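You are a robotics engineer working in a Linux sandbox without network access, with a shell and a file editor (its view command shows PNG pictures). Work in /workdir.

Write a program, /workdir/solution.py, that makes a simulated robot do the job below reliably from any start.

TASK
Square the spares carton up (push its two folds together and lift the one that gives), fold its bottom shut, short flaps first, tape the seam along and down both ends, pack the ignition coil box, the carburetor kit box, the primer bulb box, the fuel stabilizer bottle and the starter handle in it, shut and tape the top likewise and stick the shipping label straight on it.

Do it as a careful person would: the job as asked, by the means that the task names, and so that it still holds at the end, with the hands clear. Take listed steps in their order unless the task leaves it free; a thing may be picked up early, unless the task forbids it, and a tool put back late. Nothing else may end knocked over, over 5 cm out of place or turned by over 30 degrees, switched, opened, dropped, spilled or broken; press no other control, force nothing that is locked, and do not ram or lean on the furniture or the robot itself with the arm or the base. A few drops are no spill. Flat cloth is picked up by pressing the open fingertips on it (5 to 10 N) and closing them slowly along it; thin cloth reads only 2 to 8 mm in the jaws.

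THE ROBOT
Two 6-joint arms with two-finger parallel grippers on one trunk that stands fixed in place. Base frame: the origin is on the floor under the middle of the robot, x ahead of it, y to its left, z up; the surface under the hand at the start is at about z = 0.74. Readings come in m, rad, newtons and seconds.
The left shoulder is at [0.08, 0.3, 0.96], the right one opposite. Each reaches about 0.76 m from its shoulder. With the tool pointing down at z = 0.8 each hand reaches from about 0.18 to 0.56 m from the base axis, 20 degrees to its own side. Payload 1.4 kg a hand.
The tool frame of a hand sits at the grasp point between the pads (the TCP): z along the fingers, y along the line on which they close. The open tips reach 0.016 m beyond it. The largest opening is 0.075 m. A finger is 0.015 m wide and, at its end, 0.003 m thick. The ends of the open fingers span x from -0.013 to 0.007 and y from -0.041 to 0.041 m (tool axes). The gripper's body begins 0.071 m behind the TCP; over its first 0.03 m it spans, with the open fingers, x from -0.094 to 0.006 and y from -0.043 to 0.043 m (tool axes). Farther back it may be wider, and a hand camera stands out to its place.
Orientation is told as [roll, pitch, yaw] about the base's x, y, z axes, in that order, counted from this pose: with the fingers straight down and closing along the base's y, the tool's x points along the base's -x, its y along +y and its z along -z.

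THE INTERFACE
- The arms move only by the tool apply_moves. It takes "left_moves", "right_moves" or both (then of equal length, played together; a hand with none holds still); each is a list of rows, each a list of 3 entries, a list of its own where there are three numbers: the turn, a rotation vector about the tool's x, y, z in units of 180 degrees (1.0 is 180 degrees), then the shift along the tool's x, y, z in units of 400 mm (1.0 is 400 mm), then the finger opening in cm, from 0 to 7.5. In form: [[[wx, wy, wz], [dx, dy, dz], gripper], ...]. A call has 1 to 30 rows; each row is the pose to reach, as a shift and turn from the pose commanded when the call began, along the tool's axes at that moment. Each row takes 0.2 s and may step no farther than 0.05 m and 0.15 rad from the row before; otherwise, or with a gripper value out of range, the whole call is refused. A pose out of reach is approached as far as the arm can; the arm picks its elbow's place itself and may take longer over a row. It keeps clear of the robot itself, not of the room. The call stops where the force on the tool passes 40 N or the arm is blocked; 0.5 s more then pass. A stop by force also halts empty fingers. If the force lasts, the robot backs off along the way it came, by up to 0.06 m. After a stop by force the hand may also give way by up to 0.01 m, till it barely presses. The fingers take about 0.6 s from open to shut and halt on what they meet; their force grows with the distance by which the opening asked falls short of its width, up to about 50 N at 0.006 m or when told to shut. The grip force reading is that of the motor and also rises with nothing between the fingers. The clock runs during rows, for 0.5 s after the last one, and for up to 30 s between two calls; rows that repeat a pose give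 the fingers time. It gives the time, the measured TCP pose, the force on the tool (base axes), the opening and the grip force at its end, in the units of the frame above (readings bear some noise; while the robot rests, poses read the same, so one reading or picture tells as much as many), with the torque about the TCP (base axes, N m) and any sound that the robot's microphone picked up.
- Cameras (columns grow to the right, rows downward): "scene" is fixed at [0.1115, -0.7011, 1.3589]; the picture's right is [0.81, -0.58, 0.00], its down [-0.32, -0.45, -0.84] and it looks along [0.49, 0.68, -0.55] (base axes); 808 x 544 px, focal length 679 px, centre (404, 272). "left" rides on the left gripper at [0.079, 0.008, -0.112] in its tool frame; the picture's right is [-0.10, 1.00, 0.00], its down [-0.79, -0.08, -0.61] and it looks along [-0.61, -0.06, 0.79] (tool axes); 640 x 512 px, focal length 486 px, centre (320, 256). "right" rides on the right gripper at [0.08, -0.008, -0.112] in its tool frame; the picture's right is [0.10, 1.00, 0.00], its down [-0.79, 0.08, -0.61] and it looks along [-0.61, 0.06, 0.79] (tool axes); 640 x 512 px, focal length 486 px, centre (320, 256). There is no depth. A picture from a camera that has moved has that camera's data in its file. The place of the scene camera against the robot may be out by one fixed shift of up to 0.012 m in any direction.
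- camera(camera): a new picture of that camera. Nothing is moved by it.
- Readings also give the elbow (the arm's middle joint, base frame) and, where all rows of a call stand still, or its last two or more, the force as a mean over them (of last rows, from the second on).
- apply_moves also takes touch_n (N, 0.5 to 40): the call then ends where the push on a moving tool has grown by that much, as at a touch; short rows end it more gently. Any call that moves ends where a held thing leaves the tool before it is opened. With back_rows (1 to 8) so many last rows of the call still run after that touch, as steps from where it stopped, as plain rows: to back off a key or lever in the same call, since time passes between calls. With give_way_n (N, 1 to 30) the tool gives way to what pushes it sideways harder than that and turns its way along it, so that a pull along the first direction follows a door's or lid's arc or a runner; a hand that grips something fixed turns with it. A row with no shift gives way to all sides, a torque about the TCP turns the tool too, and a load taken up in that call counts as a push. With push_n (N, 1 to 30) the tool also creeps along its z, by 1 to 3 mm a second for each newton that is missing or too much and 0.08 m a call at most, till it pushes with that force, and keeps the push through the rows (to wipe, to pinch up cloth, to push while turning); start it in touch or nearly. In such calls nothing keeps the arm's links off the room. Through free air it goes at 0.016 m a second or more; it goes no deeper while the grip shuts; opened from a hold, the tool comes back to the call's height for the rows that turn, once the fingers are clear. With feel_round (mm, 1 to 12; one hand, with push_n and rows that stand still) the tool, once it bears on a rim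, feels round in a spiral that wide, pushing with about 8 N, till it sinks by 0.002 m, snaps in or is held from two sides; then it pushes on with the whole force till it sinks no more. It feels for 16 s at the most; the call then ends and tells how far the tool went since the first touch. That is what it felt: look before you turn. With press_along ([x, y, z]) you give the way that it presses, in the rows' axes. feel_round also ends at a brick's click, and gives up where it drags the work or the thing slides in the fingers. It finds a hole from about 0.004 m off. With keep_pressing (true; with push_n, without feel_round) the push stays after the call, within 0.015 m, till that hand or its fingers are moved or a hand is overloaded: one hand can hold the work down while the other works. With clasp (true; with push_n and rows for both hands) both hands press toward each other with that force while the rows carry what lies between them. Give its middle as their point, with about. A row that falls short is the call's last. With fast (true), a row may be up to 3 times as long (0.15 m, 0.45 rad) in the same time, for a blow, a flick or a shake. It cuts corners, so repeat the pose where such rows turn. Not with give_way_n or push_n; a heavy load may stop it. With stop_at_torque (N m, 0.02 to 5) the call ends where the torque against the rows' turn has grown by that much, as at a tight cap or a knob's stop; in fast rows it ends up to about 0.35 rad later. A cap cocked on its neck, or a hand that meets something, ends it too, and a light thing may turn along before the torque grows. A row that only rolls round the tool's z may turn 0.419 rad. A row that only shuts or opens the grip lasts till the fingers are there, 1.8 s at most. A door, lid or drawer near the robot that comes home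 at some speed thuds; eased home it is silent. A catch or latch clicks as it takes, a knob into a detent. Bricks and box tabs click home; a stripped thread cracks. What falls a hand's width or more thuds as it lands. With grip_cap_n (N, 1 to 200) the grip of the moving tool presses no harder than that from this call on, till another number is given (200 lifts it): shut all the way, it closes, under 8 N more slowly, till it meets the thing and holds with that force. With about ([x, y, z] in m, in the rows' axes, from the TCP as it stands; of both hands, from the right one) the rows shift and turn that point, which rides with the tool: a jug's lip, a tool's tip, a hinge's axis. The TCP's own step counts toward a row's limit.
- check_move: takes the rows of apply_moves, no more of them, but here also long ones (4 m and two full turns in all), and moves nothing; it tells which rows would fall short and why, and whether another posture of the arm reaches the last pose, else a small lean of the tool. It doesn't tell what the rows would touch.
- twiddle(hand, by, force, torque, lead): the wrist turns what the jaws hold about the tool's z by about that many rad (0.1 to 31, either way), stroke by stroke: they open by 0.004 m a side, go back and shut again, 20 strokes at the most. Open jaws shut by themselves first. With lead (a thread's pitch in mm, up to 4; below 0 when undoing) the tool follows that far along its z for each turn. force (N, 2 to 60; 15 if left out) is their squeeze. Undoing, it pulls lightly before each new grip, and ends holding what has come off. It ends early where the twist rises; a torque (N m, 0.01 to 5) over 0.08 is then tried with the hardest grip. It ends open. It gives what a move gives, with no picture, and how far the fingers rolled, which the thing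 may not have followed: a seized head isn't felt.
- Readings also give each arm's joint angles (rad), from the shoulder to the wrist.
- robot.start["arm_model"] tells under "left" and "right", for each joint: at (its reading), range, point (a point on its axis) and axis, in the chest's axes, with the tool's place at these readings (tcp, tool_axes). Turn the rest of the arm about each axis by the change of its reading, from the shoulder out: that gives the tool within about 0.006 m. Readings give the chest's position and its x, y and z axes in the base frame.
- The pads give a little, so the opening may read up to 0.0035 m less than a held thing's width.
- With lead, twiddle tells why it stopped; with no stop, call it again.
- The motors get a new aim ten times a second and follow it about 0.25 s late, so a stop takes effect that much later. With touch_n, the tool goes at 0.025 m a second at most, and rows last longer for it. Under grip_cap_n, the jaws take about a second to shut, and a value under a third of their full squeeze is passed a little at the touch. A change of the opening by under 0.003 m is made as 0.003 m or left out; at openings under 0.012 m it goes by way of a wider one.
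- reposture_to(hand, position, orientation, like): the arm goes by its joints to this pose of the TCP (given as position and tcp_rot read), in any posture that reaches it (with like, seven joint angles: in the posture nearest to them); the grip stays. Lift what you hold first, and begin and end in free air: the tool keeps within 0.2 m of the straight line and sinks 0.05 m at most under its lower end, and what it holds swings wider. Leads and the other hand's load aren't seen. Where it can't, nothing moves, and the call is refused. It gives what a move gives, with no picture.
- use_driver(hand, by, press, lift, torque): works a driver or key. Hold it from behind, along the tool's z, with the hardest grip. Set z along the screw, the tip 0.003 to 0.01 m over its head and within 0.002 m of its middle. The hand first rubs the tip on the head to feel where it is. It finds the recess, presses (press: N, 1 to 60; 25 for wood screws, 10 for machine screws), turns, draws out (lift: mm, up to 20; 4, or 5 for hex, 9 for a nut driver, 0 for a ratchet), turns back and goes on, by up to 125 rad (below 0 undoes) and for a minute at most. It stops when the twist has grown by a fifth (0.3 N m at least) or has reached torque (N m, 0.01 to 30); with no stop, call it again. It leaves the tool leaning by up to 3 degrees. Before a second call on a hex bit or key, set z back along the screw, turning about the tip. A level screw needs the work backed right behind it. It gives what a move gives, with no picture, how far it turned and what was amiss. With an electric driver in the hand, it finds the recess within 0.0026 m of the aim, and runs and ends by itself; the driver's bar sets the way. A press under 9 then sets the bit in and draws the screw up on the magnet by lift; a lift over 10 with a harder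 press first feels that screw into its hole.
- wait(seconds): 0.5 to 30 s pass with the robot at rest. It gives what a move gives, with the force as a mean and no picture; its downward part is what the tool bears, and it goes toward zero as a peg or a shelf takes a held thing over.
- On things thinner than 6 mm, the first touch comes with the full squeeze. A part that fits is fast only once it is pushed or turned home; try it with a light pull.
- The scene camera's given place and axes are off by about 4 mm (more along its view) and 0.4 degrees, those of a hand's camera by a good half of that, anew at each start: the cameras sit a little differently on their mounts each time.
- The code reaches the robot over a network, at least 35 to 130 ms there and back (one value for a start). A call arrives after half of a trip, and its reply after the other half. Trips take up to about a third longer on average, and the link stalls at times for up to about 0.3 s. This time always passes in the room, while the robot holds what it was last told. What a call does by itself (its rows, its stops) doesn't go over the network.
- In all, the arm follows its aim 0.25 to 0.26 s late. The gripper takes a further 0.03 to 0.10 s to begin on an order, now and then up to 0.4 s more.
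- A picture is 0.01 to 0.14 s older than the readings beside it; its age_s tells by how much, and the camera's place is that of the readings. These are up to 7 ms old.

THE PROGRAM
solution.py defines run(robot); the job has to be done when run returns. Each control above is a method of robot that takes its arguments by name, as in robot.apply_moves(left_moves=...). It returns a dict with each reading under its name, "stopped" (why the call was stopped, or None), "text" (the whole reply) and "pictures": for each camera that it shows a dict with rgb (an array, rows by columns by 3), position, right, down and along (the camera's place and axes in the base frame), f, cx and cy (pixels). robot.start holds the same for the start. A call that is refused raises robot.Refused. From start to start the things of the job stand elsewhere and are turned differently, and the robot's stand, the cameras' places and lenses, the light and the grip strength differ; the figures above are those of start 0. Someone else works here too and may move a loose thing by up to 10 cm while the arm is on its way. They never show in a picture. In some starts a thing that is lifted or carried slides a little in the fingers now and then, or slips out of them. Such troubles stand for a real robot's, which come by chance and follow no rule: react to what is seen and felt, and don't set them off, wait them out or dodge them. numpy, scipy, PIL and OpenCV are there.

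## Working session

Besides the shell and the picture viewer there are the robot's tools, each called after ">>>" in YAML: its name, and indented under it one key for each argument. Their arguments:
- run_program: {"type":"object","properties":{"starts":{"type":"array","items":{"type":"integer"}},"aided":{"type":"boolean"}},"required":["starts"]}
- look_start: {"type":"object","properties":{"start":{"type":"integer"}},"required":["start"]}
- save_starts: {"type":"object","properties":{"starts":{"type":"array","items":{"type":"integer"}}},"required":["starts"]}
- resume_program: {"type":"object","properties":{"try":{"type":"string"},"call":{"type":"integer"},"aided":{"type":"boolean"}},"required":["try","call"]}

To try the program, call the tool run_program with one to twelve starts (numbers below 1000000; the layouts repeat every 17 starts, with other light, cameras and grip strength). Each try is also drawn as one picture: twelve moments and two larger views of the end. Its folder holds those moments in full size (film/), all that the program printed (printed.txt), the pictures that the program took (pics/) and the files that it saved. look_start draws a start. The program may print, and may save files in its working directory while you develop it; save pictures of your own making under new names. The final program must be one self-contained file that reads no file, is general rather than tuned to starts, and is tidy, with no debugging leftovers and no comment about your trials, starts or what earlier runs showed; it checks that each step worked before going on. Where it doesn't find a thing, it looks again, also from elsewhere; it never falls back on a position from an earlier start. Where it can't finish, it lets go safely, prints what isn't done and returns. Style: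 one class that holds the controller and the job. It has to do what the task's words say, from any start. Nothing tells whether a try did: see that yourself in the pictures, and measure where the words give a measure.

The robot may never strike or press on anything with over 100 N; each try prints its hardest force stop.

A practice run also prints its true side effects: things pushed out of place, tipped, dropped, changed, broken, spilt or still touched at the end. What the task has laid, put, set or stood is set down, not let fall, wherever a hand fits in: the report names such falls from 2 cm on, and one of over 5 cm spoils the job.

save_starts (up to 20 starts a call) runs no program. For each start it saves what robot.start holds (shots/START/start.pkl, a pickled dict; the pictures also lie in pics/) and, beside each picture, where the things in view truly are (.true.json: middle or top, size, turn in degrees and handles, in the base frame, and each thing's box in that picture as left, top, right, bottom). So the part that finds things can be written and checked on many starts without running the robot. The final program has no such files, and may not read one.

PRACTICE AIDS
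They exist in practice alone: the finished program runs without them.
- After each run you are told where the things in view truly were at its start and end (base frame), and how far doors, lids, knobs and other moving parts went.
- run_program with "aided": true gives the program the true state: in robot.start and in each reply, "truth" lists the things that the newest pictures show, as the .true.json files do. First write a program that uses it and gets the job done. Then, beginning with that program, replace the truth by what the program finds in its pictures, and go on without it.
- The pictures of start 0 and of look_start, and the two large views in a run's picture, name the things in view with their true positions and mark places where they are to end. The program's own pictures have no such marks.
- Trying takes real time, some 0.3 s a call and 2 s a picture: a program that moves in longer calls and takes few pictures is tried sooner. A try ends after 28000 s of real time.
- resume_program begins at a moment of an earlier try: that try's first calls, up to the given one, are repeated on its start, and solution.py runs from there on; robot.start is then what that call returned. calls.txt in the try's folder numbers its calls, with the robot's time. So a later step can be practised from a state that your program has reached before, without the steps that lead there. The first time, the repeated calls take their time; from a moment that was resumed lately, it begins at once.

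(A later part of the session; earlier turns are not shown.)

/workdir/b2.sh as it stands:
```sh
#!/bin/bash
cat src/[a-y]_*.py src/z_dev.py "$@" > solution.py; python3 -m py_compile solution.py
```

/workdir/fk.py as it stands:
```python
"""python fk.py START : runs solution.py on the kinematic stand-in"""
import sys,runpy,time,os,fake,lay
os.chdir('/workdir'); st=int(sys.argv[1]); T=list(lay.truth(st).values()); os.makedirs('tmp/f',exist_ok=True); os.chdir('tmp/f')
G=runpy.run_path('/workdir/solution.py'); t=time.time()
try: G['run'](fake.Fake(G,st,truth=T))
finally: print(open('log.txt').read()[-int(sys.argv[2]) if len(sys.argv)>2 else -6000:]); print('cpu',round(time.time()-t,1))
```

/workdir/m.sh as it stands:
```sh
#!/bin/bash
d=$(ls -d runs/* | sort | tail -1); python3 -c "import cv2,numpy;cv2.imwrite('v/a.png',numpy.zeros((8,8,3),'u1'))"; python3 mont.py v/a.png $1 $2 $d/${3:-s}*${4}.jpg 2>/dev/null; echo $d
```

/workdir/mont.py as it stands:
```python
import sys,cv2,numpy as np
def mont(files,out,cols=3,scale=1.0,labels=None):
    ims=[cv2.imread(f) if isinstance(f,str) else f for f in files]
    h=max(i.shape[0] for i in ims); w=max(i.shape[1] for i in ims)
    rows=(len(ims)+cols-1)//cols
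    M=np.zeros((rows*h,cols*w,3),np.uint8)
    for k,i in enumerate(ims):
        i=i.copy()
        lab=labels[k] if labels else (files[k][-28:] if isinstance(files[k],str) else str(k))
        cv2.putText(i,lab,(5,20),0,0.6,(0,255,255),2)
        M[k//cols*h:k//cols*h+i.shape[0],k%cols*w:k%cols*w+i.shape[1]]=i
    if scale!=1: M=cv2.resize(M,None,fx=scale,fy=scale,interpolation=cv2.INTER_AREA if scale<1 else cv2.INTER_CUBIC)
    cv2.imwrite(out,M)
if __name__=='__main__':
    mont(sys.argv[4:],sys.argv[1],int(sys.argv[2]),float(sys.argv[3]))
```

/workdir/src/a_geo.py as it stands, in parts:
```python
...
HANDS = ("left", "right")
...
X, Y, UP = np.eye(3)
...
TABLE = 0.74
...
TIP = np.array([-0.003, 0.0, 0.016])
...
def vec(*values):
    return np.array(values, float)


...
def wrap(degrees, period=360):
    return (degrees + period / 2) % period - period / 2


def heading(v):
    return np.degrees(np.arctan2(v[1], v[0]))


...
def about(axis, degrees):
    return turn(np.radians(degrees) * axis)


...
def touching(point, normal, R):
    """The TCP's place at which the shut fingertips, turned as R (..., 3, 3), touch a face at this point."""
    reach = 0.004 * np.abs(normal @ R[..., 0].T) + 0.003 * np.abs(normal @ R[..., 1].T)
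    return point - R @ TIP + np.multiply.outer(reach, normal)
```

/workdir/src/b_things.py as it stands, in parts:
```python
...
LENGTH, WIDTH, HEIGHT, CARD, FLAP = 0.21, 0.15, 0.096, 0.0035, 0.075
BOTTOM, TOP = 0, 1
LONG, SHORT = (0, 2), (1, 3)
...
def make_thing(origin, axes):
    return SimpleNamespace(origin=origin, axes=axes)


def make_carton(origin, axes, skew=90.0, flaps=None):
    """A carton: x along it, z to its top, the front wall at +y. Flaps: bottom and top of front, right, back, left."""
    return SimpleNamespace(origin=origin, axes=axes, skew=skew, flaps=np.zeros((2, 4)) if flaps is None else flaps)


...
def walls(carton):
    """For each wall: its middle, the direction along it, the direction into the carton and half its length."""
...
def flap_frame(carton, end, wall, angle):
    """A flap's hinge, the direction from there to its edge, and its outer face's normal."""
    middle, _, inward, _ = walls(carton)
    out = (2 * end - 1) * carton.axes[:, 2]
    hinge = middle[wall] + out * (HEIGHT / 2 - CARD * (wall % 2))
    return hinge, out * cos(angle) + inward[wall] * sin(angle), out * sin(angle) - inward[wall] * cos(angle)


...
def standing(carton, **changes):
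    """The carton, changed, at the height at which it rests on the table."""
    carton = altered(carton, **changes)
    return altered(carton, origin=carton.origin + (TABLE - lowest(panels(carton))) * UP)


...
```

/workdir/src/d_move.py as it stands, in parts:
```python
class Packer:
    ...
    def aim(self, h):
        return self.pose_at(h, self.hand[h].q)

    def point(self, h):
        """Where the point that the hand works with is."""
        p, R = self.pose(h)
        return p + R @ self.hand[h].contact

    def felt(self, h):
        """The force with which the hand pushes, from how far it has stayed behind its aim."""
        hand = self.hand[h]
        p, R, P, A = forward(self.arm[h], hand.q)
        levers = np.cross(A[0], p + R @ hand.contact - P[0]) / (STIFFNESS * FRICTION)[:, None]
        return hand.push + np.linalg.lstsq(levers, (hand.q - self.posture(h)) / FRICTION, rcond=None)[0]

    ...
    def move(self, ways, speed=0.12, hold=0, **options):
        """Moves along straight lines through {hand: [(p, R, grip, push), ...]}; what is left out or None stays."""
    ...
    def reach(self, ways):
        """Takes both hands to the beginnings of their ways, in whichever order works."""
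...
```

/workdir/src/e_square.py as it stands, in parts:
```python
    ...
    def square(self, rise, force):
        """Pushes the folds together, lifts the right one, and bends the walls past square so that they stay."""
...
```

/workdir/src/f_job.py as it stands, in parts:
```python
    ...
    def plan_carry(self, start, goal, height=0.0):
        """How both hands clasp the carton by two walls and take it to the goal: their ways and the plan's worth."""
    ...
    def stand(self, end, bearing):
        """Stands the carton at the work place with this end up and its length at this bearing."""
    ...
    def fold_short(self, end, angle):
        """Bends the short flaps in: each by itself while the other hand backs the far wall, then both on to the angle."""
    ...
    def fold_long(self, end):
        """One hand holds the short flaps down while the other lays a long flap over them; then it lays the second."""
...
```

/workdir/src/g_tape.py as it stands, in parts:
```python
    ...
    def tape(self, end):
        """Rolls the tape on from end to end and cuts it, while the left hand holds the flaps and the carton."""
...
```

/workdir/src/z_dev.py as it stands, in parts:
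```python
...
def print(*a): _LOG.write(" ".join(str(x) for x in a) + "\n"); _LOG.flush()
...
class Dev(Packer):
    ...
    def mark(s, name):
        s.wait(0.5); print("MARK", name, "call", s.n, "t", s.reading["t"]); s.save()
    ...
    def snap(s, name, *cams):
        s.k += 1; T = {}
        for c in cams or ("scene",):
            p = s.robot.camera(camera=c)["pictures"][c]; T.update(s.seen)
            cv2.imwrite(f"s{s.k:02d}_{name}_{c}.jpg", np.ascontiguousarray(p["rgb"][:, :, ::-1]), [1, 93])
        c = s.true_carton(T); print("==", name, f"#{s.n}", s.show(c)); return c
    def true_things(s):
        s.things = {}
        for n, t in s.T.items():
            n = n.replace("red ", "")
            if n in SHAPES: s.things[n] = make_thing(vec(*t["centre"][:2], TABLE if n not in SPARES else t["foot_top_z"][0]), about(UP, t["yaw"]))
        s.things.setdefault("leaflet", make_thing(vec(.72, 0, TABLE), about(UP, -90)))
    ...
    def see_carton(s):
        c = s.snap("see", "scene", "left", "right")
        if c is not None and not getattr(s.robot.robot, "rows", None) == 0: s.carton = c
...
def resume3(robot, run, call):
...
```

View /workdir/v/a.png

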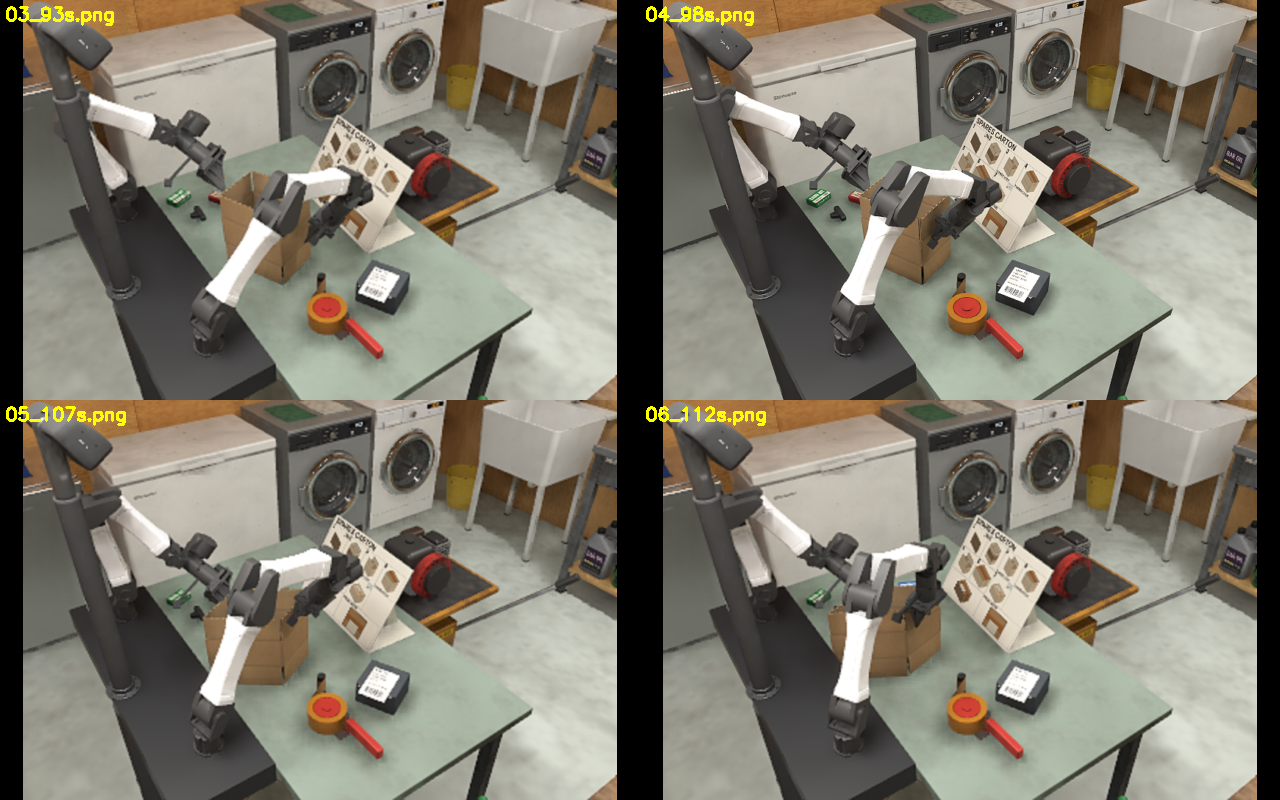

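```bash
cd /workdir && cat > e28.py <<'E'
def run(robot):
    d=resume3(robot,'046_start3',57); c=d.carton
    near, far = sorted(SHORT, key=lambda i: -walls(c)[0][i][1])
    hinge,edge,face=flap_frame(c,BOTTOM,near,0); R0=d.aim('left')[1]; p0=d.aim('left')[0]+R0@TIP; a0=(p0-hinge)@np.cross(face,edge)
    for a in (4,8,13,19,26,35,50):
        h,e,f=flap_frame(c,BOTTOM,near,a); R=about(np.cross(face,edge),.3*a)@R0
        p=touching(h+.052*e+CARD/2*f+a0*np.cross(face,edge),f,R)
        d.move({'left':[(p,R,0,-2.2*f)],'right':[(None,None,None,2.2*f*vec(1,1,0))]},speed=.07)
        d.snap(f'a{a}','scene','left','right'); print('     ',[((d.point(h)-c.origin)@c.axes).round(3) for h in HANDS],[(d.felt(h)@c.axes).round(1) for h in HANDS])
E
./b2.sh e28.py && python3 fk.py 3 400 2>&1 | cut -c1-150
```

```text
7 0.23 0.  ] skew 2 bot [0 0 0 0] top [? ? 0 ?]
      [array([-0.076,  0.021, -0.088]), array([ 0.103,  0.019, -0.04 ])] [array([-1. ,  0. , -1.5]), array([-1.6, -0.3,  2. ])]
== a50 #86 at [0.357 0.123 0.819] x -76.5 z [0.97 0.23 0.  ] skew 2 bot [0 0 0 0] top [? ? 0 ?]
      [array([-0.068,  0.022, -0.076]), array([ 0.105,  0.019, -0.039])] [array([-0.8,  0. , -1.4]), array([-1.6, -0.3,  2. ])]

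cpu 0.2
```

>>> resume_program:
  try: "046_start3"
  call: 57
  aided: true

```text
start 3: the program ran to its end; ended at 105 s after 28 calls; force stops 0; side effects: spares carton right is still touched; spares carton left bottom is still touched; picture: runs/047_start3/film.png
truly, at the start (base frame, m): spares carton middle [0.357, 0.124, 0.742], turned -76.0 degrees; ignition coil box middle [0.568, 0.298, 0.758], turned -24.0 degrees; spares carton inside top [0.316, 0.114, 0.818], turned -76.0 degrees; carburetor kit box middle [0.275, 0.443, 0.752], turned 23.0 degrees; primer bulb box middle [0.443, 0.494, 0.756], turned -74.0 degrees; fuel stabilizer bottle middle [0.397, 0.355, 0.753], turned -61.0 degrees; starter handle middle [0.289, 0.322, 0.75], turned -93.0 degrees; shipping label middle [0.549, -0.338, 0.815], turned -63.0 degrees; spares carton back bottom flap middle [0.308, -0.042, 0.751], turned to 0.0 degrees (shut 90.0, open 0.0); spares carton right bottom flap middle [0.319, -0.071, 0.744], turned to -0.0 degrees (shut 90.0, open 0.0); spares carton front bottom flap middle [0.273, 0.103, 0.742], turned to 0.0 degrees (shut 90.0, open 0.0); spares carton back wall middle [0.392, -0.022, 0.751], turned to 178.0 degrees (shut 90.0, open 0.0); spares carton left bottom flap middle [0.27, 0.134, 0.748], turned to 0.0 degrees (shut 90.0, open 0.0); spares carton right wall middle [0.399, -0.052, 0.744], turned to 2.0 degrees (shut 90.0, open 0.0); spares carton left wall middle [0.35, 0.153, 0.748], turned to 2.0 degrees (shut 90.0, open 0.0); spares carton back top flap middle [0.476, -0.002, 0.751], turned to 0.0 degrees (shut 90.0, open 0.0)
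truly, at the end (base frame, m): spares carton middle [0.278, -0.058, 0.864], turned -36.0 degrees; carburetor kit box middle [0.275, 0.443, 0.752], turned 23.0 degrees; primer bulb box middle [0.443, 0.494, 0.756], turned -74.0 degrees; fuel stabilizer bottle middle [0.397, 0.355, 0.753], turned -61.0 degrees; starter handle middle [0.289, 0.323, 0.75], turned -93.0 degrees; shipping label middle [0.549, -0.338, 0.815], turned -63.0 degrees; spares carton right bottom flap middle [0.436, -0.097, 0.946], turned to 0.0 degrees (shut 90.0, open 0.0); spares carton right wall middle [0.436, -0.097, 0.864], turned to 53.9 degrees (shut 90.0, open 0.0); spares carton left bottom flap middle [0.266, 0.029, 0.946], turned to 3.1 degrees (shut 90.0, open 0.0); spares carton left wall middle [0.265, 0.031, 0.864], turned to 53.9 degrees (shut 90.0, open 0.0); spares carton back bottom flap middle [0.423, -0.009, 0.95], turned to 0.0 degrees (shut 90.0, open 0.0); spares carton back wall middle [0.423, -0.009, 0.864], turned to 126.1 degrees (shut 90.0, open 0.0); spares carton right top flap middle [0.436, -0.097, 0.782], turned to -0.0 degrees (shut 90.0, open 0.0); spares carton front bottom flap middle [0.278, -0.057, 0.95], turned to 0.3 degrees (shut 90.0, open 0.0); spares carton front top flap middle [0.278, -0.057, 0.778], turned to 0.3 degrees (shut 90.0, open 0.0); red tape gun middle [0.403, -0.347, 0.769], turned 92.0 degrees
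truly, parts that move: spares carton back bottom flap turns from 90 (shut) to 0 (open) degrees: 0 at the start, 0 to 0 on the way, 0 at the end; spares carton right bottom flap turns from 90 (shut) to 0 (open) degrees: -0 at the start, -0 to -0 on the way, 0 at the end; spares carton front bottom flap turns from 90 (shut) to 0 (open) degrees: 0 at the start, 0 to 1.1 on the way, 0.3 at the end; spares carton back wall turns from 90 (shut) to 0 (open) degrees: 178 at the start, 89.6 to 178 on the way, 126.1 at the end; spares carton left bottom flap turns from 90 (shut) to 0 (open) degrees: 0 at the start, 0 to 5.4 on the way, 3.1 at the end; spares carton right wall turns from 90 (shut) to 0 (open) degrees: 2 at the start, 2 to 90.4 on the way, 53.9 at the end; spares carton left wall turns from 90 (shut) to 0 (open) degrees: 2 at the start, 2 to 90.4 on the way, 53.9 at the end; spares carton back top flap turns from 90 (shut) to 0 (open) degrees: 0 at the start, 0 to 0 on the way, 0 at the end
```

```bash
cd /workdir && cat runs/047_start3/log.txt | sed 's/array//g' | cut -c1-150; ./m.sh 3 .6 's*a[123][369]*' ''
```

```text
at [0.39  0.001 0.864] x -65.8 z [-0. -0. -1.] skew 90 bot [1 0 0 0] top [0 0 ? 0]
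== a4 #61 at [0.382 0.003 0.864] x -62.5 z [-0.  0. -1.] skew 86 bot [1 0 0 5] top [0 0 0 0]
      [([-0.106,  0.022, -0.096]), ([ 0.11 ,  0.02 , -0.028])] [([ 0.9, -0.1, -0.1]), ([-1.7,  0.2, -0.4])]
== a8 #65 at [0.357 0.005 0.864] x -51.3 z [-0. -0. -1.] skew 74 bot [1 0 0 4] top [0 0 0 0]
      [([-0.1  ,  0.02 , -0.098]), ([ 0.11 ,  0.02 , -0.028])] [([-0.4,  0.2, -0.7]), ([-1.7,  0.2, -0.4])]
== a13 #69 at [0.349 0.005 0.864] x -47.9 z [-0. -0. -1.] skew 70 bot [1 0 0 4] top [0 0 0 0]
      [([-0.096,  0.022, -0.097]), ([ 0.109,  0.02 , -0.028])] [([0.5, 0.1, 0.4]), ([-1.6,  0.2, -0.4])]
== a19 #73 at [0.342 0.005 0.864] x -44.6 z [ 0.  0. -1.] skew 67 bot [0 0 0 4] top [0 0 0 0]
      [([-0.092,  0.022, -0.095]), ([ 0.109,  0.02 , -0.028])] [([0.9, 0.1, 0.4]), ([-1.5,  0.2, -0.4])]
== a26 #77 at [0.335 0.005 0.864] x -41.4 z [ 0.  0. -1.] skew 63 bot [0 0 0 3] top [0 0 0 ?]
      [([-0.087,  0.022, -0.091]), ([ 0.109,  0.019, -0.029])] [([0.9, 0.1, 0.8]), ([-1.5,  0.2, -0.2])]
== a35 #81 at [0.327 0.003 0.864] x -38.1 z [-0. -0. -1.] skew 59 bot [0 0 0 3] top [0 0 0 ?]
      [([-0.081,  0.023, -0.085]), ([ 0.109,  0.019, -0.029])] [([ 1.1, -0.2,  0.8]), ([-1.1,  0.2, -0.5])]
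== a50 #85 at [0.323 0.004 0.864] x -36.2 z [ 0. -0. -1.] skew 54 bot [0 0 0 3] top [0 0 0 ?]
      [([-0.072,  0.023, -0.075]), ([ 0.109,  0.019, -0.03 ])] [([1.6, 0. , 1.2]), ([-0.9,  0.2, -0.3])]
runs/047_start3
```

```bash
cd /workdir && cat >> src/z_dev.py <<'E'
def fresh3(robot):
    d=Dev(robot,cal=3); d.true_things(); d._fake=getattr(robot,'rows',None)==0
    for n,(x,y,a) in {'tape gun':(.409,-.348,90),'label feeder':(.572,-.326,-63),'leaflet':(.759,.044,-93)}.items():
        d.things[n]=make_thing(vec(x,y,TABLE),about(UP,a))
    t=d.T['spares carton']; A=about(UP,t['yaw'])@np.array([[1.,0,0],[0,0,1],[0,-1,0]])
    d.carton=make_carton(vec(*t['centre'][:2],TABLE+CARD+WIDTH/2),A,2.)
    for rise in ((.0045,15),(.007,18),(.002,20)):
        d.square(*rise); d.see_carton()
        if d.carton.skew>70 or d._fake: break
    if d._fake: d.carton.skew=88
    d.mark('square'); return d
E
cat > e27.py <<'E'
def run(robot):
    d=fresh3(robot)
    d.place=vec(.39,0,0)
    d.stand(BOTTOM,115); d.mark('up')
    d.fold_short(BOTTOM,130); d.see_carton(); d.mark('short')
    d.fold_long(BOTTOM); d.see_carton(); d.mark('long')
    d.place=vec(.42,-.02,0); d.stand(BOTTOM,150); d.mark('turned')
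    d.tape(BOTTOM); d.see_carton(); d.mark('taped')
E
./b2.sh e27.py && python3 fk.py 3 30000 2>&1 | grep "MARK\|Error\|plan" | head -20| cut -c1-150
```

```text
MARK square call 12 t 13.1
   carry plan -90 90 -inf
   carry plan 0 90 1.1300000000000001
   carry plan -90 90 0.9365849953404655
   carry plan 0 115 1.1300000000000001
MARK up call 37 t 49.1
   plans [[0.82, 1.04]]
MARK short call 60 t 83.6
   plans [[1.08, 1.04, 0.92], [1.08, 0.27, 0.82]]
MARK long call 87 t 117.9
   carry plan 0 150 1.1300000000000001
MARK turned call 96 t 132.5
    raise RuntimeError("the tape gun doesn't roll on")
RuntimeError: the tape gun doesn't roll on
```

>>> run_program:
  starts: [3]
  aided: true

```text
start 3: the program crashed; ended at 76 s after 41 calls; force stops 0; side effects: spares carton back is still touched; picture: runs/048_start3/film.png
truly, at the start (base frame, m): spares carton middle [0.357, 0.124, 0.742], turned -76.0 degrees; ignition coil box middle [0.568, 0.298, 0.758], turned -24.0 degrees; spares carton inside top [0.316, 0.114, 0.818], turned -76.0 degrees; carburetor kit box middle [0.275, 0.443, 0.752], turned 23.0 degrees; primer bulb box middle [0.443, 0.494, 0.756], turned -74.0 degrees; fuel stabilizer bottle middle [0.397, 0.355, 0.753], turned -61.0 degrees; starter handle middle [0.289, 0.322, 0.75], turned -93.0 degrees; shipping label middle [0.549, -0.338, 0.815], turned -63.0 degrees; spares carton back bottom flap middle [0.308, -0.042, 0.751], turned to 0.0 degrees (shut 90.0, open 0.0); spares carton right bottom flap middle [0.319, -0.071, 0.744], turned to -0.0 degrees (shut 90.0, open 0.0); spares carton front bottom flap middle [0.273, 0.103, 0.742], turned to 0.0 degrees (shut 90.0, open 0.0); spares carton back wall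 middle [0.392, -0.022, 0.751], turned to 178.0 degrees (shut 90.0, open 0.0); spares carton left bottom flap middle [0.27, 0.134, 0.748], turned to 0.0 degrees (shut 90.0, open 0.0); spares carton right wall middle [0.399, -0.052, 0.744], turned to 2.0 degrees (shut 90.0, open 0.0); spares carton left wall middle [0.35, 0.153, 0.748], turned to 2.0 degrees (shut 90.0, open 0.0); spares carton back top flap middle [0.476, -0.002, 0.751], turned to 0.0 degrees (shut 90.0, open 0.0)
truly, at the end (base frame, m): spares carton middle [0.383, -0.016, 0.742], turned -91.0 degrees; ignition coil box middle [0.568, 0.298, 0.758], turned -24.0 degrees; carburetor kit box middle [0.275, 0.443, 0.752], turned 23.0 degrees; primer bulb box middle [0.443, 0.494, 0.756], turned -74.0 degrees; fuel stabilizer bottle middle [0.397, 0.355, 0.753], turned -61.0 degrees; starter handle middle [0.289, 0.322, 0.75], turned -93.0 degrees; shipping label middle [0.549, -0.338, 0.815], turned -63.0 degrees; spares carton back wall middle [0.383, -0.066, 0.887], turned to 109.8 degrees (shut 90.0, open 0.0); spares carton right wall middle [0.381, -0.148, 0.814], turned to 70.2 degrees (shut 90.0, open 0.0); spares carton left wall middle [0.385, 0.066, 0.815], turned to 70.2 degrees (shut 90.0, open 0.0); spares carton back top flap middle [0.47, -0.068, 0.886], turned to 0.1 degrees (shut 90.0, open 0.0); spares carton right top flap middle [0.463, -0.15, 0.813], turned to 0.0 degrees (shut 90.0, open 0.0); spares carton left top flap middle [0.468, 0.064, 0.814], turned to 0.0 degrees (shut 90.0, open 0.0); spares carton back bottom flap middle [0.297, -0.065, 0.888], turned to 0.1 degrees (shut 90.0, open 0.0); spares carton left bottom flap middle [0.303, 0.067, 0.817], turned to 0.0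 degrees (shut 90.0, open 0.0); spares carton right bottom flap middle [0.298, -0.146, 0.815], turned to 0.0 degrees (shut 90.0, open 0.0)
truly, parts that move: spares carton back bottom flap turns from 90 (shut) to 0 (open) degrees: 0 at the start, 0 to 0.1 on the way, 0.1 at the end; spares carton right bottom flap turns from 90 (shut) to 0 (open) degrees: -0 at the start, -0 to -0 on the way, 0 at the end; spares carton front bottom flap turns from 90 (shut) to 0 (open) degrees: 0 at the start, 0 to 1.1 on the way, 1.1 at the end; spares carton back wall turns from 90 (shut) to 0 (open) degrees: 178 at the start, 45 to 178 on the way, 109.8 at the end; spares carton left bottom flap turns from 90 (shut) to 0 (open) degrees: 0 at the start, 0 to 0 on the way, 0 at the end; spares carton right wall turns from 90 (shut) to 0 (open) degrees: 2 at the start, 2 to 135 on the way, 70.2 at the end; spares carton left wall turns from 90 (shut) to 0 (open) degrees: 2 at the start, 2 to 135 on the way, 70.2 at the end; spares carton back top flap turns from 90 (shut) to 0 (open) degrees: 0 at the start, 0 to 0.1 on the way, 0.1 at the end
Traceback (most recent call last):
  File "solution.py", line 1303, in run
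    d.stand(BOTTOM,115); d.mark('up')
    ~~~~~~~^^^^^^^^^^^^
  File "solution.py", line 781, in stand
    raise RuntimeError("the carton can't be clasped")
RuntimeError: the carton can't be clasped
```

```bash
cd /workdir && grep -v "  #.*pt" runs/048_start3/log.txt | sed 's/array//g' | cut -c1-130
```

```text
   lift 2: r 0.1417 skew 4 [-3.3 13.5 -1.6] [-2.2 -3.7  0.3]
   lift 10: r 0.1426 skew 12 [-3.4 13.3 -1.5] [-2.7 -3.8 -0.2]
   lift 25: r 0.1450 skew 28 [-3.5 12.4 -4.9] [-2.6 -4.   0.2]
   lift 45: r 0.1474 skew 46 [-3.   9.2 -6.5] [-2.6 -3.9  0. ]
   lift 70: r 0.1531 skew 69 [-3.2  6.8 -9.3] [-2.  -3.6  0.3]
   lift 95: r 0.1587 skew 94 [ -2.8   3.3 -10.3] [-1.6 -3.1  0.3]
== over #19 at [0.342 0.146 0.819] x -77.8 z [ 0.98  0.21 -0.  ] skew 135 bot [1 0 0 ?] top [? 0 0 ?]
== see #24 at [0.342 0.15  0.819] x -77.4 z [ 0.98  0.22 -0.  ] skew 87 bot [1 0 0 0] top [? 0 0 0]
MARK square call 25 t 44.7
   carry plan -90 90 -inf
   carry plan 0 90 0.973845256492245
== see #33 at [0.389 0.001 0.819] x -90.2 z [ 1. -0.  0.] skew 87 bot [? 0 0 0] top [? 0 ? 0]
   carry plan -90 90 0.9115542702611336
== see #41 at [ 0.384 -0.016  0.819] x -91.2 z [ 1.   -0.02 -0.01] skew 70 bot [? 0 0 0] top [? 0 0 0]
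   carry plan -90 90 -inf
```

```bash
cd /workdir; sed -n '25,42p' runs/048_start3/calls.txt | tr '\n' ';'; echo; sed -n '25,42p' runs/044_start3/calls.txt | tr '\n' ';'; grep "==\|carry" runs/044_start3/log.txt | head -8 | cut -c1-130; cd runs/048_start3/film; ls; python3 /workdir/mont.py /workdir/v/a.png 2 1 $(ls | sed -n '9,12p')
```

```text
25 44.7 s wait;26 51.1 s apply_moves;27 52.9 s apply_moves;28 54.8 s apply_moves;29 57.6 s apply_moves;30 59.8 s apply_moves;31 59.8 s camera;32 59.9 s camera;33 60.0 s camera;34 65.1 s apply_moves;35 66.0 s apply_moves;36 68.0 s apply_moves;37 73.6 s apply_moves;38 75.7 s apply_moves;39 75.8 s camera;40 75.9 s camera;41 75.9 s camera;
25 44.9 s wait;26 51.5 s apply_moves;27 53.1 s apply_moves;28 55.1 s apply_moves;29 57.9 s apply_moves;30 60.0 s apply_moves;31 60.1 s camera;32 60.1 s camera;33 60.2 s camera;34 65.5 s apply_moves;35 66.5 s apply_moves;36 68.4 s apply_moves;37 74.0 s apply_moves;38 76.2 s apply_moves;39 76.2 s camera;40 76.3 s camera;41 76.3 s camera;42 77.4 s wait;== over #19 at [0.334 0.158 0.819] x -78.2 z [ 0.98  0.21 -0.  ] skew 135 bot [1 0 0 ?] top [? 0 0 ?]
== see #24 at [0.333 0.166 0.819] x -78.0 z [ 0.98  0.21 -0.  ] skew 86 bot [? 0 0 0] top [? 0 0 0]
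   carry plan -90 90 -inf
   carry plan 0 90 0.5523733255777015
== see #33 at [0.39  0.002 0.819] x -89.5 z [1.   0.01 0.  ] skew 86 bot [? 0 0 0] top [? 0 ? 0]
   carry plan -90 90 0.5523415478675928
== see #41 at [ 0.388 -0.003  0.864] x -90.5 z [-0. -0. -1.] skew 90 bot [1 0 0 0] top [0 0 ? 0]
== start #47 at [ 0.388 -0.003  0.864] x -90.5 z [-0. -0. -1.] skew 90 bot [1 0 0 0] top [0 0 ? 0]
00_0s.png
01_6s.png
02_17s.png
03_24s.png
04_31s.png
05_43s.png
06_43s.png
07_58s.png
08_60s.png
09_65s.png
10_76s.png
11_76s.png
```

View /workdir/v/a.png

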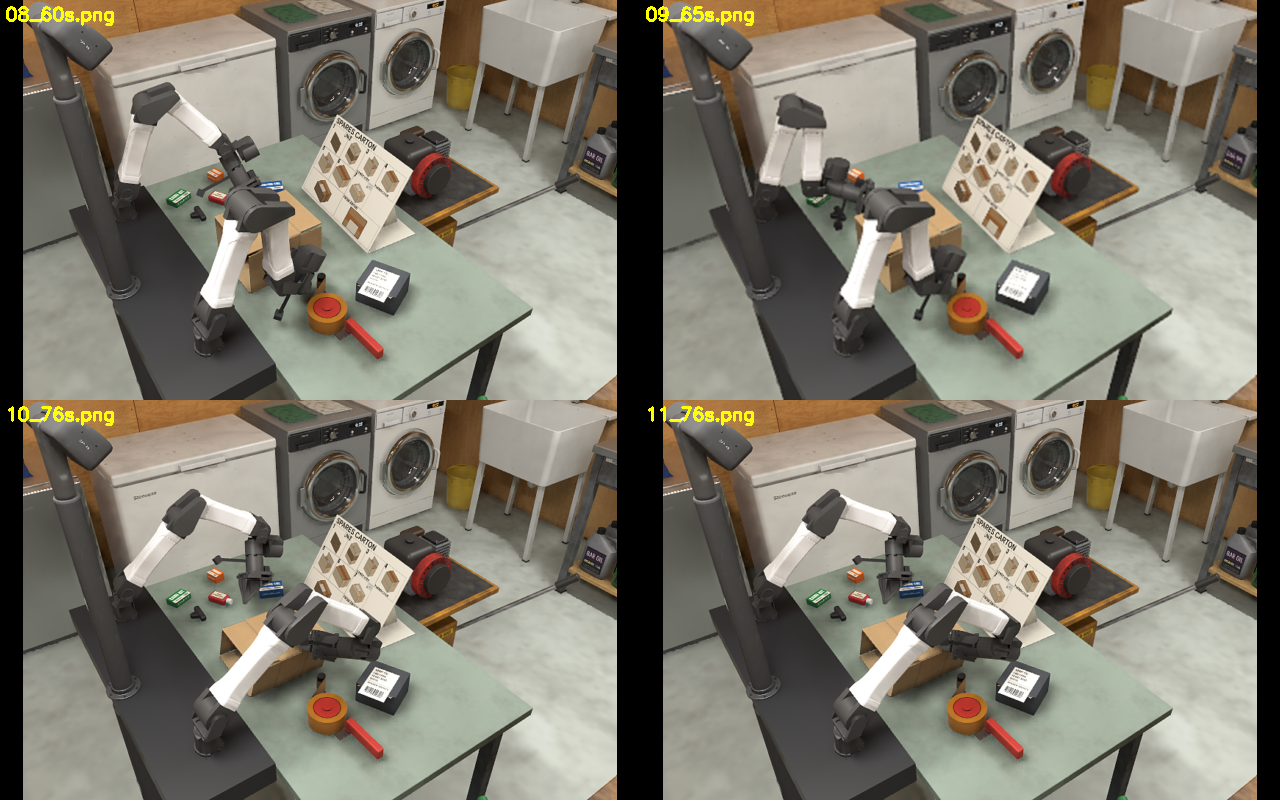

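```bash
cd /workdir && cat > e28.py <<'E'
def run(robot):
    d=resume3(robot,'048_start3',33); c=d.carton; d.place=vec(.39,0,0)
    goal=standing(c,origin=d.place,axes=about(UP,wrap(90-heading(c.axes[:,0]),180))@c.axes@about(X,-90))
    ways,w=d.plan_carry(c,goal); print(w)
    ways={h:[(p,R,g,f*7) for p,R,g,f in way] for h,way in ways.items()}
    d.reach(ways); d.move({h:way[1:3] for h,way in ways.items()},speed=.05,hold=1)
    n=len(ways['left'])
    for i in range(3,n-2,2):
        d.move({h:way[i:i+2] for h,way in ways.items()},speed=.1)
        d.snap(f'a{i}','scene','left','right'); print('     ',[(d.point(h)).round(3) for h in HANDS],[(d.felt(h)).round(1) for h in HANDS],[d.aim(h)[1][:,2].round(2) for h in HANDS])
E
./b2.sh e28.py && python3 fk.py 3 400 2>&1 | cut -c1-150
```

```text
] [array([ 0.1, -0.2, -0.6]), array([-0.1,  0.9, -0.9])] [array([-0.23, -0.57, -0.79]), array([-0.27,  0.82, -0.5 ])]
== a15 #65 at [0.357 0.123 0.819] x -76.5 z [0.97 0.23 0.  ] skew 2 bot [0 0 0 0] top [? ? 0 ?]
      [array([0.391, 0.088, 0.871]), array([ 0.391, -0.097,  0.869])] [array([-0.1,  0.5,  0.4]), array([-0.6,  0. ,  0.1])] [array([-0.33, -0.57, -0.

cpu 1.7
```

>>> resume_program:
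  try: "048_start3"
  call: 33
  aided: true

```text
start 3: the program ran to its end; ended at 79 s after 31 calls; force stops 0; side effects: spares carton left is still touched; spares carton back is still touched; spares carton back top is still touched; picture: runs/049_start3/film.png
truly, at the start (base frame, m): spares carton middle [0.357, 0.124, 0.742], turned -76.0 degrees; ignition coil box middle [0.568, 0.298, 0.758], turned -24.0 degrees; spares carton inside top [0.316, 0.114, 0.818], turned -76.0 degrees; carburetor kit box middle [0.275, 0.443, 0.752], turned 23.0 degrees; primer bulb box middle [0.443, 0.494, 0.756], turned -74.0 degrees; fuel stabilizer bottle middle [0.397, 0.355, 0.753], turned -61.0 degrees; starter handle middle [0.289, 0.322, 0.75], turned -93.0 degrees; shipping label middle [0.549, -0.338, 0.815], turned -63.0 degrees; spares carton back bottom flap middle [0.308, -0.042, 0.751], turned to 0.0 degrees (shut 90.0, open 0.0); spares carton right bottom flap middle [0.319, -0.071, 0.744], turned to -0.0 degrees (shut 90.0, open 0.0); spares carton front bottom flap middle [0.273, 0.103, 0.742], turned to 0.0 degrees (shut 90.0, open 0.0); spares carton back wall middle [0.392, -0.022, 0.751], turned to 178.0 degrees (shut 90.0, open 0.0); spares carton left bottom flap middle [0.27, 0.134, 0.748], turned to 0.0 degrees (shut 90.0, open 0.0); spares carton right wall middle [0.399, -0.052, 0.744], turned to 2.0 degrees (shut 90.0, open 0.0); spares carton left wall middle [0.35, 0.153, 0.748], turned to 2.0 degrees (shut 90.0, open 0.0); spares carton back top flap middle [0.476, -0.002, 0.751], turned to 0.0 degrees (shut 90.0, open 0.0)
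truly, at the end (base frame, m): spares carton middle [0.381, -0.021, 0.742], turned -93.0 degrees; ignition coil box middle [0.568, 0.298, 0.758], turned -24.0 degrees; carburetor kit box middle [0.275, 0.443, 0.752], turned 23.0 degrees; primer bulb box middle [0.443, 0.494, 0.756], turned -74.0 degrees; fuel stabilizer bottle middle [0.397, 0.355, 0.753], turned -61.0 degrees; starter handle middle [0.289, 0.322, 0.75], turned -93.0 degrees; shipping label middle [0.549, -0.338, 0.815], turned -63.0 degrees; spares carton back wall middle [0.382, -0.025, 0.896], turned to 91.5 degrees (shut 90.0, open 0.0); spares carton left wall middle [0.388, 0.084, 0.819], turned to 88.5 degrees (shut 90.0, open 0.0); spares carton right wall middle [0.376, -0.13, 0.819], turned to 88.5 degrees (shut 90.0, open 0.0); spares carton back top flap middle [0.468, -0.029, 0.895], turned to 0.2 degrees (shut 90.0, open 0.0); spares carton left top flap middle [0.47, 0.079, 0.819], turned to 0.0 degrees (shut 90.0, open 0.0); spares carton left bottom flap middle [0.305, 0.088, 0.819], turned to 0.0 degrees (shut 90.0, open 0.0); spares carton right top flap middle [0.458, -0.134, 0.818], turned to -0.0 degrees (shut 90.0, open 0.0); spares carton back bottom flap middle [0.296, -0.02, 0.896], turned to 0.1 degrees (shut 90.0, open 0.0); spares carton right bottom flap middle [0.294, -0.125, 0.819], turned to -0.0 degrees (shut 90.0, open 0.0)
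truly, parts that move: spares carton back bottom flap turns from 90 (shut) to 0 (open) degrees: 0 at the start, 0 to 0.1 on the way, 0.1 at the end; spares carton right bottom flap turns from 90 (shut) to 0 (open) degrees: -0 at the start, -0 to -0 on the way, -0 at the end; spares carton front bottom flap turns from 90 (shut) to 0 (open) degrees: 0 at the start, 0 to 1.1 on the way, 1 at the end; spares carton back wall turns from 90 (shut) to 0 (open) degrees: 178 at the start, 45 to 178 on the way, 91.5 at the end; spares carton left bottom flap turns from 90 (shut) to 0 (open) degrees: 0 at the start, 0 to 0 on the way, 0 at the end; spares carton right wall turns from 90 (shut) to 0 (open) degrees: 2 at the start, 2 to 135 on the way, 88.5 at the end; spares carton left wall turns from 90 (shut) to 0 (open) degrees: 2 at the start, 2 to 135 on the way, 88.5 at the end; spares carton back top flap turns from 90 (shut) to 0 (open) degrees: 0 at the start, 0 to 0.2 on the way, 0.2 at the end
```

```bash
cd /workdir && cat runs/049_start3/log.txt | sed 's/array//g' | cut -c1-190; ./m.sh 4 .5 's*' 'scene'
```

```text
at [0.389 0.001 0.819] x -90.2 z [ 1. -0.  0.] skew 87 bot [? 0 0 0] top [? 0 ? 0]
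0.9115542702611336
== a3 #40 at [ 0.386 -0.003  0.838] x -90.2 z [ 0.99  0.   -0.12] skew 92 bot [1 0 0 0] top [? 0 0 0]
      [([0.383, 0.11 , 0.844]), ([ 0.387, -0.108,  0.847])] [([ 0.7, -6.2,  0.3]), ([-0.2,  5.8,  0.3])] [([ 0.7 , -0.58, -0.43]), ([ 0.42,  0.82, -0.39])]
== a5 #44 at [ 0.38  -0.05   0.848] x -93.1 z [ 1.   -0.05 -0.  ] skew 120 bot [1 0 0 0] top [? 0 0 0]
      [([0.384, 0.096, 0.881]), ([ 0.383, -0.099,  0.881])] [([-0.4, -2.2,  0.4]), ([ 0.2,  2.7, -0.4])] [([ 0.56, -0.57, -0.59]), ([ 0.3 ,  0.82, -0.49])]
== a7 #48 at [ 0.381 -0.021  0.819] x -93.2 z [ 1.   -0.06 -0.  ] skew 88 bot [1 0 0 0] top [? 0 0 0]
      [([0.383, 0.089, 0.906]), ([ 0.383, -0.096,  0.904])] [([ 0.5, -1.7, -1.3]), ([-0.2,  1.5, -1.1])] [([ 0.39, -0.57, -0.72]), ([ 0.17,  0.82, -0.55])]
== a9 #52 at [ 0.381 -0.021  0.819] x -93.2 z [ 1.   -0.06  0.  ] skew 87 bot [1 0 0 0] top [0 0 0 0]
      [([0.385, 0.087, 0.915]), ([ 0.385, -0.095,  0.911])] [([-0.4, -0.6, -1.2]), ([-0.2,  0.4, -0.2])] [([ 0.19, -0.57, -0.8 ]), ([ 0.02,  0.82, -0.57])]
== a11 #56 at [ 0.381 -0.021  0.819] x -93.2 z [ 1.   -0.06  0.  ] skew 87 bot [1 0 0 0] top [0 0 0 0]
      [([0.388, 0.087, 0.913]), ([ 0.387, -0.095,  0.909])] [([-0.2, -0.7, -0.8]), ([-0.2,  0.5, -0.1])] [([-0.02, -0.57, -0.82]), ([-0.13,  0.82, -0.56])]
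== a13 #60 at [ 0.382 -0.021  0.819] x -93.2 z [ 1.   -0.06  0.  ] skew 88 bot [? 0 0 0] top [0 0 0 0]
      [([0.389, 0.087, 0.901]), ([ 0.391, -0.095,  0.901])] [([-0.4, -0.8, -1.1]), ([-0.8,  0.9, -0.8])] [([-0.23, -0.57, -0.79]), ([-0.27,  0.82, -0.5 ])]
== a15 #64 at [ 0.382 -0.021  0.819] x -93.1 z [ 1.   -0.05 -0.01] skew 88 bot [? 0 0 0] top [? 0 0 0]
      [([0.39 , 0.086, 0.893]), ([ 0.395, -0.092,  0.907])] [([-2.1, -2.5, -5.2]), ([-1.8,  3.4, -6.9])] [([-0.33, -0.57, -0.75]), ([-0.34,  0.82, -0.46])]
runs/049_start3
```

```bash
cd /workdir && python3 mont.py v/a.png 3 .7 runs/049_start3/s01* runs/049_start3/s02*
```

```text
[ WARN:0@0.010] global loadsave.cpp:275 findDecoder imread_('runs/049_start3/s01*'): can't open/read file: check file path/integrity
[ WARN:0@0.010] global loadsave.cpp:275 findDecoder imread_('runs/049_start3/s02*'): can't open/read file: check file path/integrity
Traceback (most recent call last):
  File "/workdir/mont.py", line 15, in <module>
    mont(sys.argv[4:],sys.argv[1],int(sys.argv[2]),float(sys.argv[3]))
    ~~~~^^^^^^^^^^^^^^^^^^^^^^^^^^^^^^^^^^^^^^^^^^^^^^^^^^^^^^^^^^^^^^
  File "/workdir/mont.py", line 4, in mont
    h=max(i.shape[0] for i in ims); w=max(i.shape[1] for i in ims)
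  File "/workdir/mont.py", line 4, in <genexpr>
    h=max(i.shape[0] for i in ims); w=max(i.shape[1] for i in ims)
          ^^^^^^^
AttributeError: 'NoneType' object has no attribute 'shape'
```

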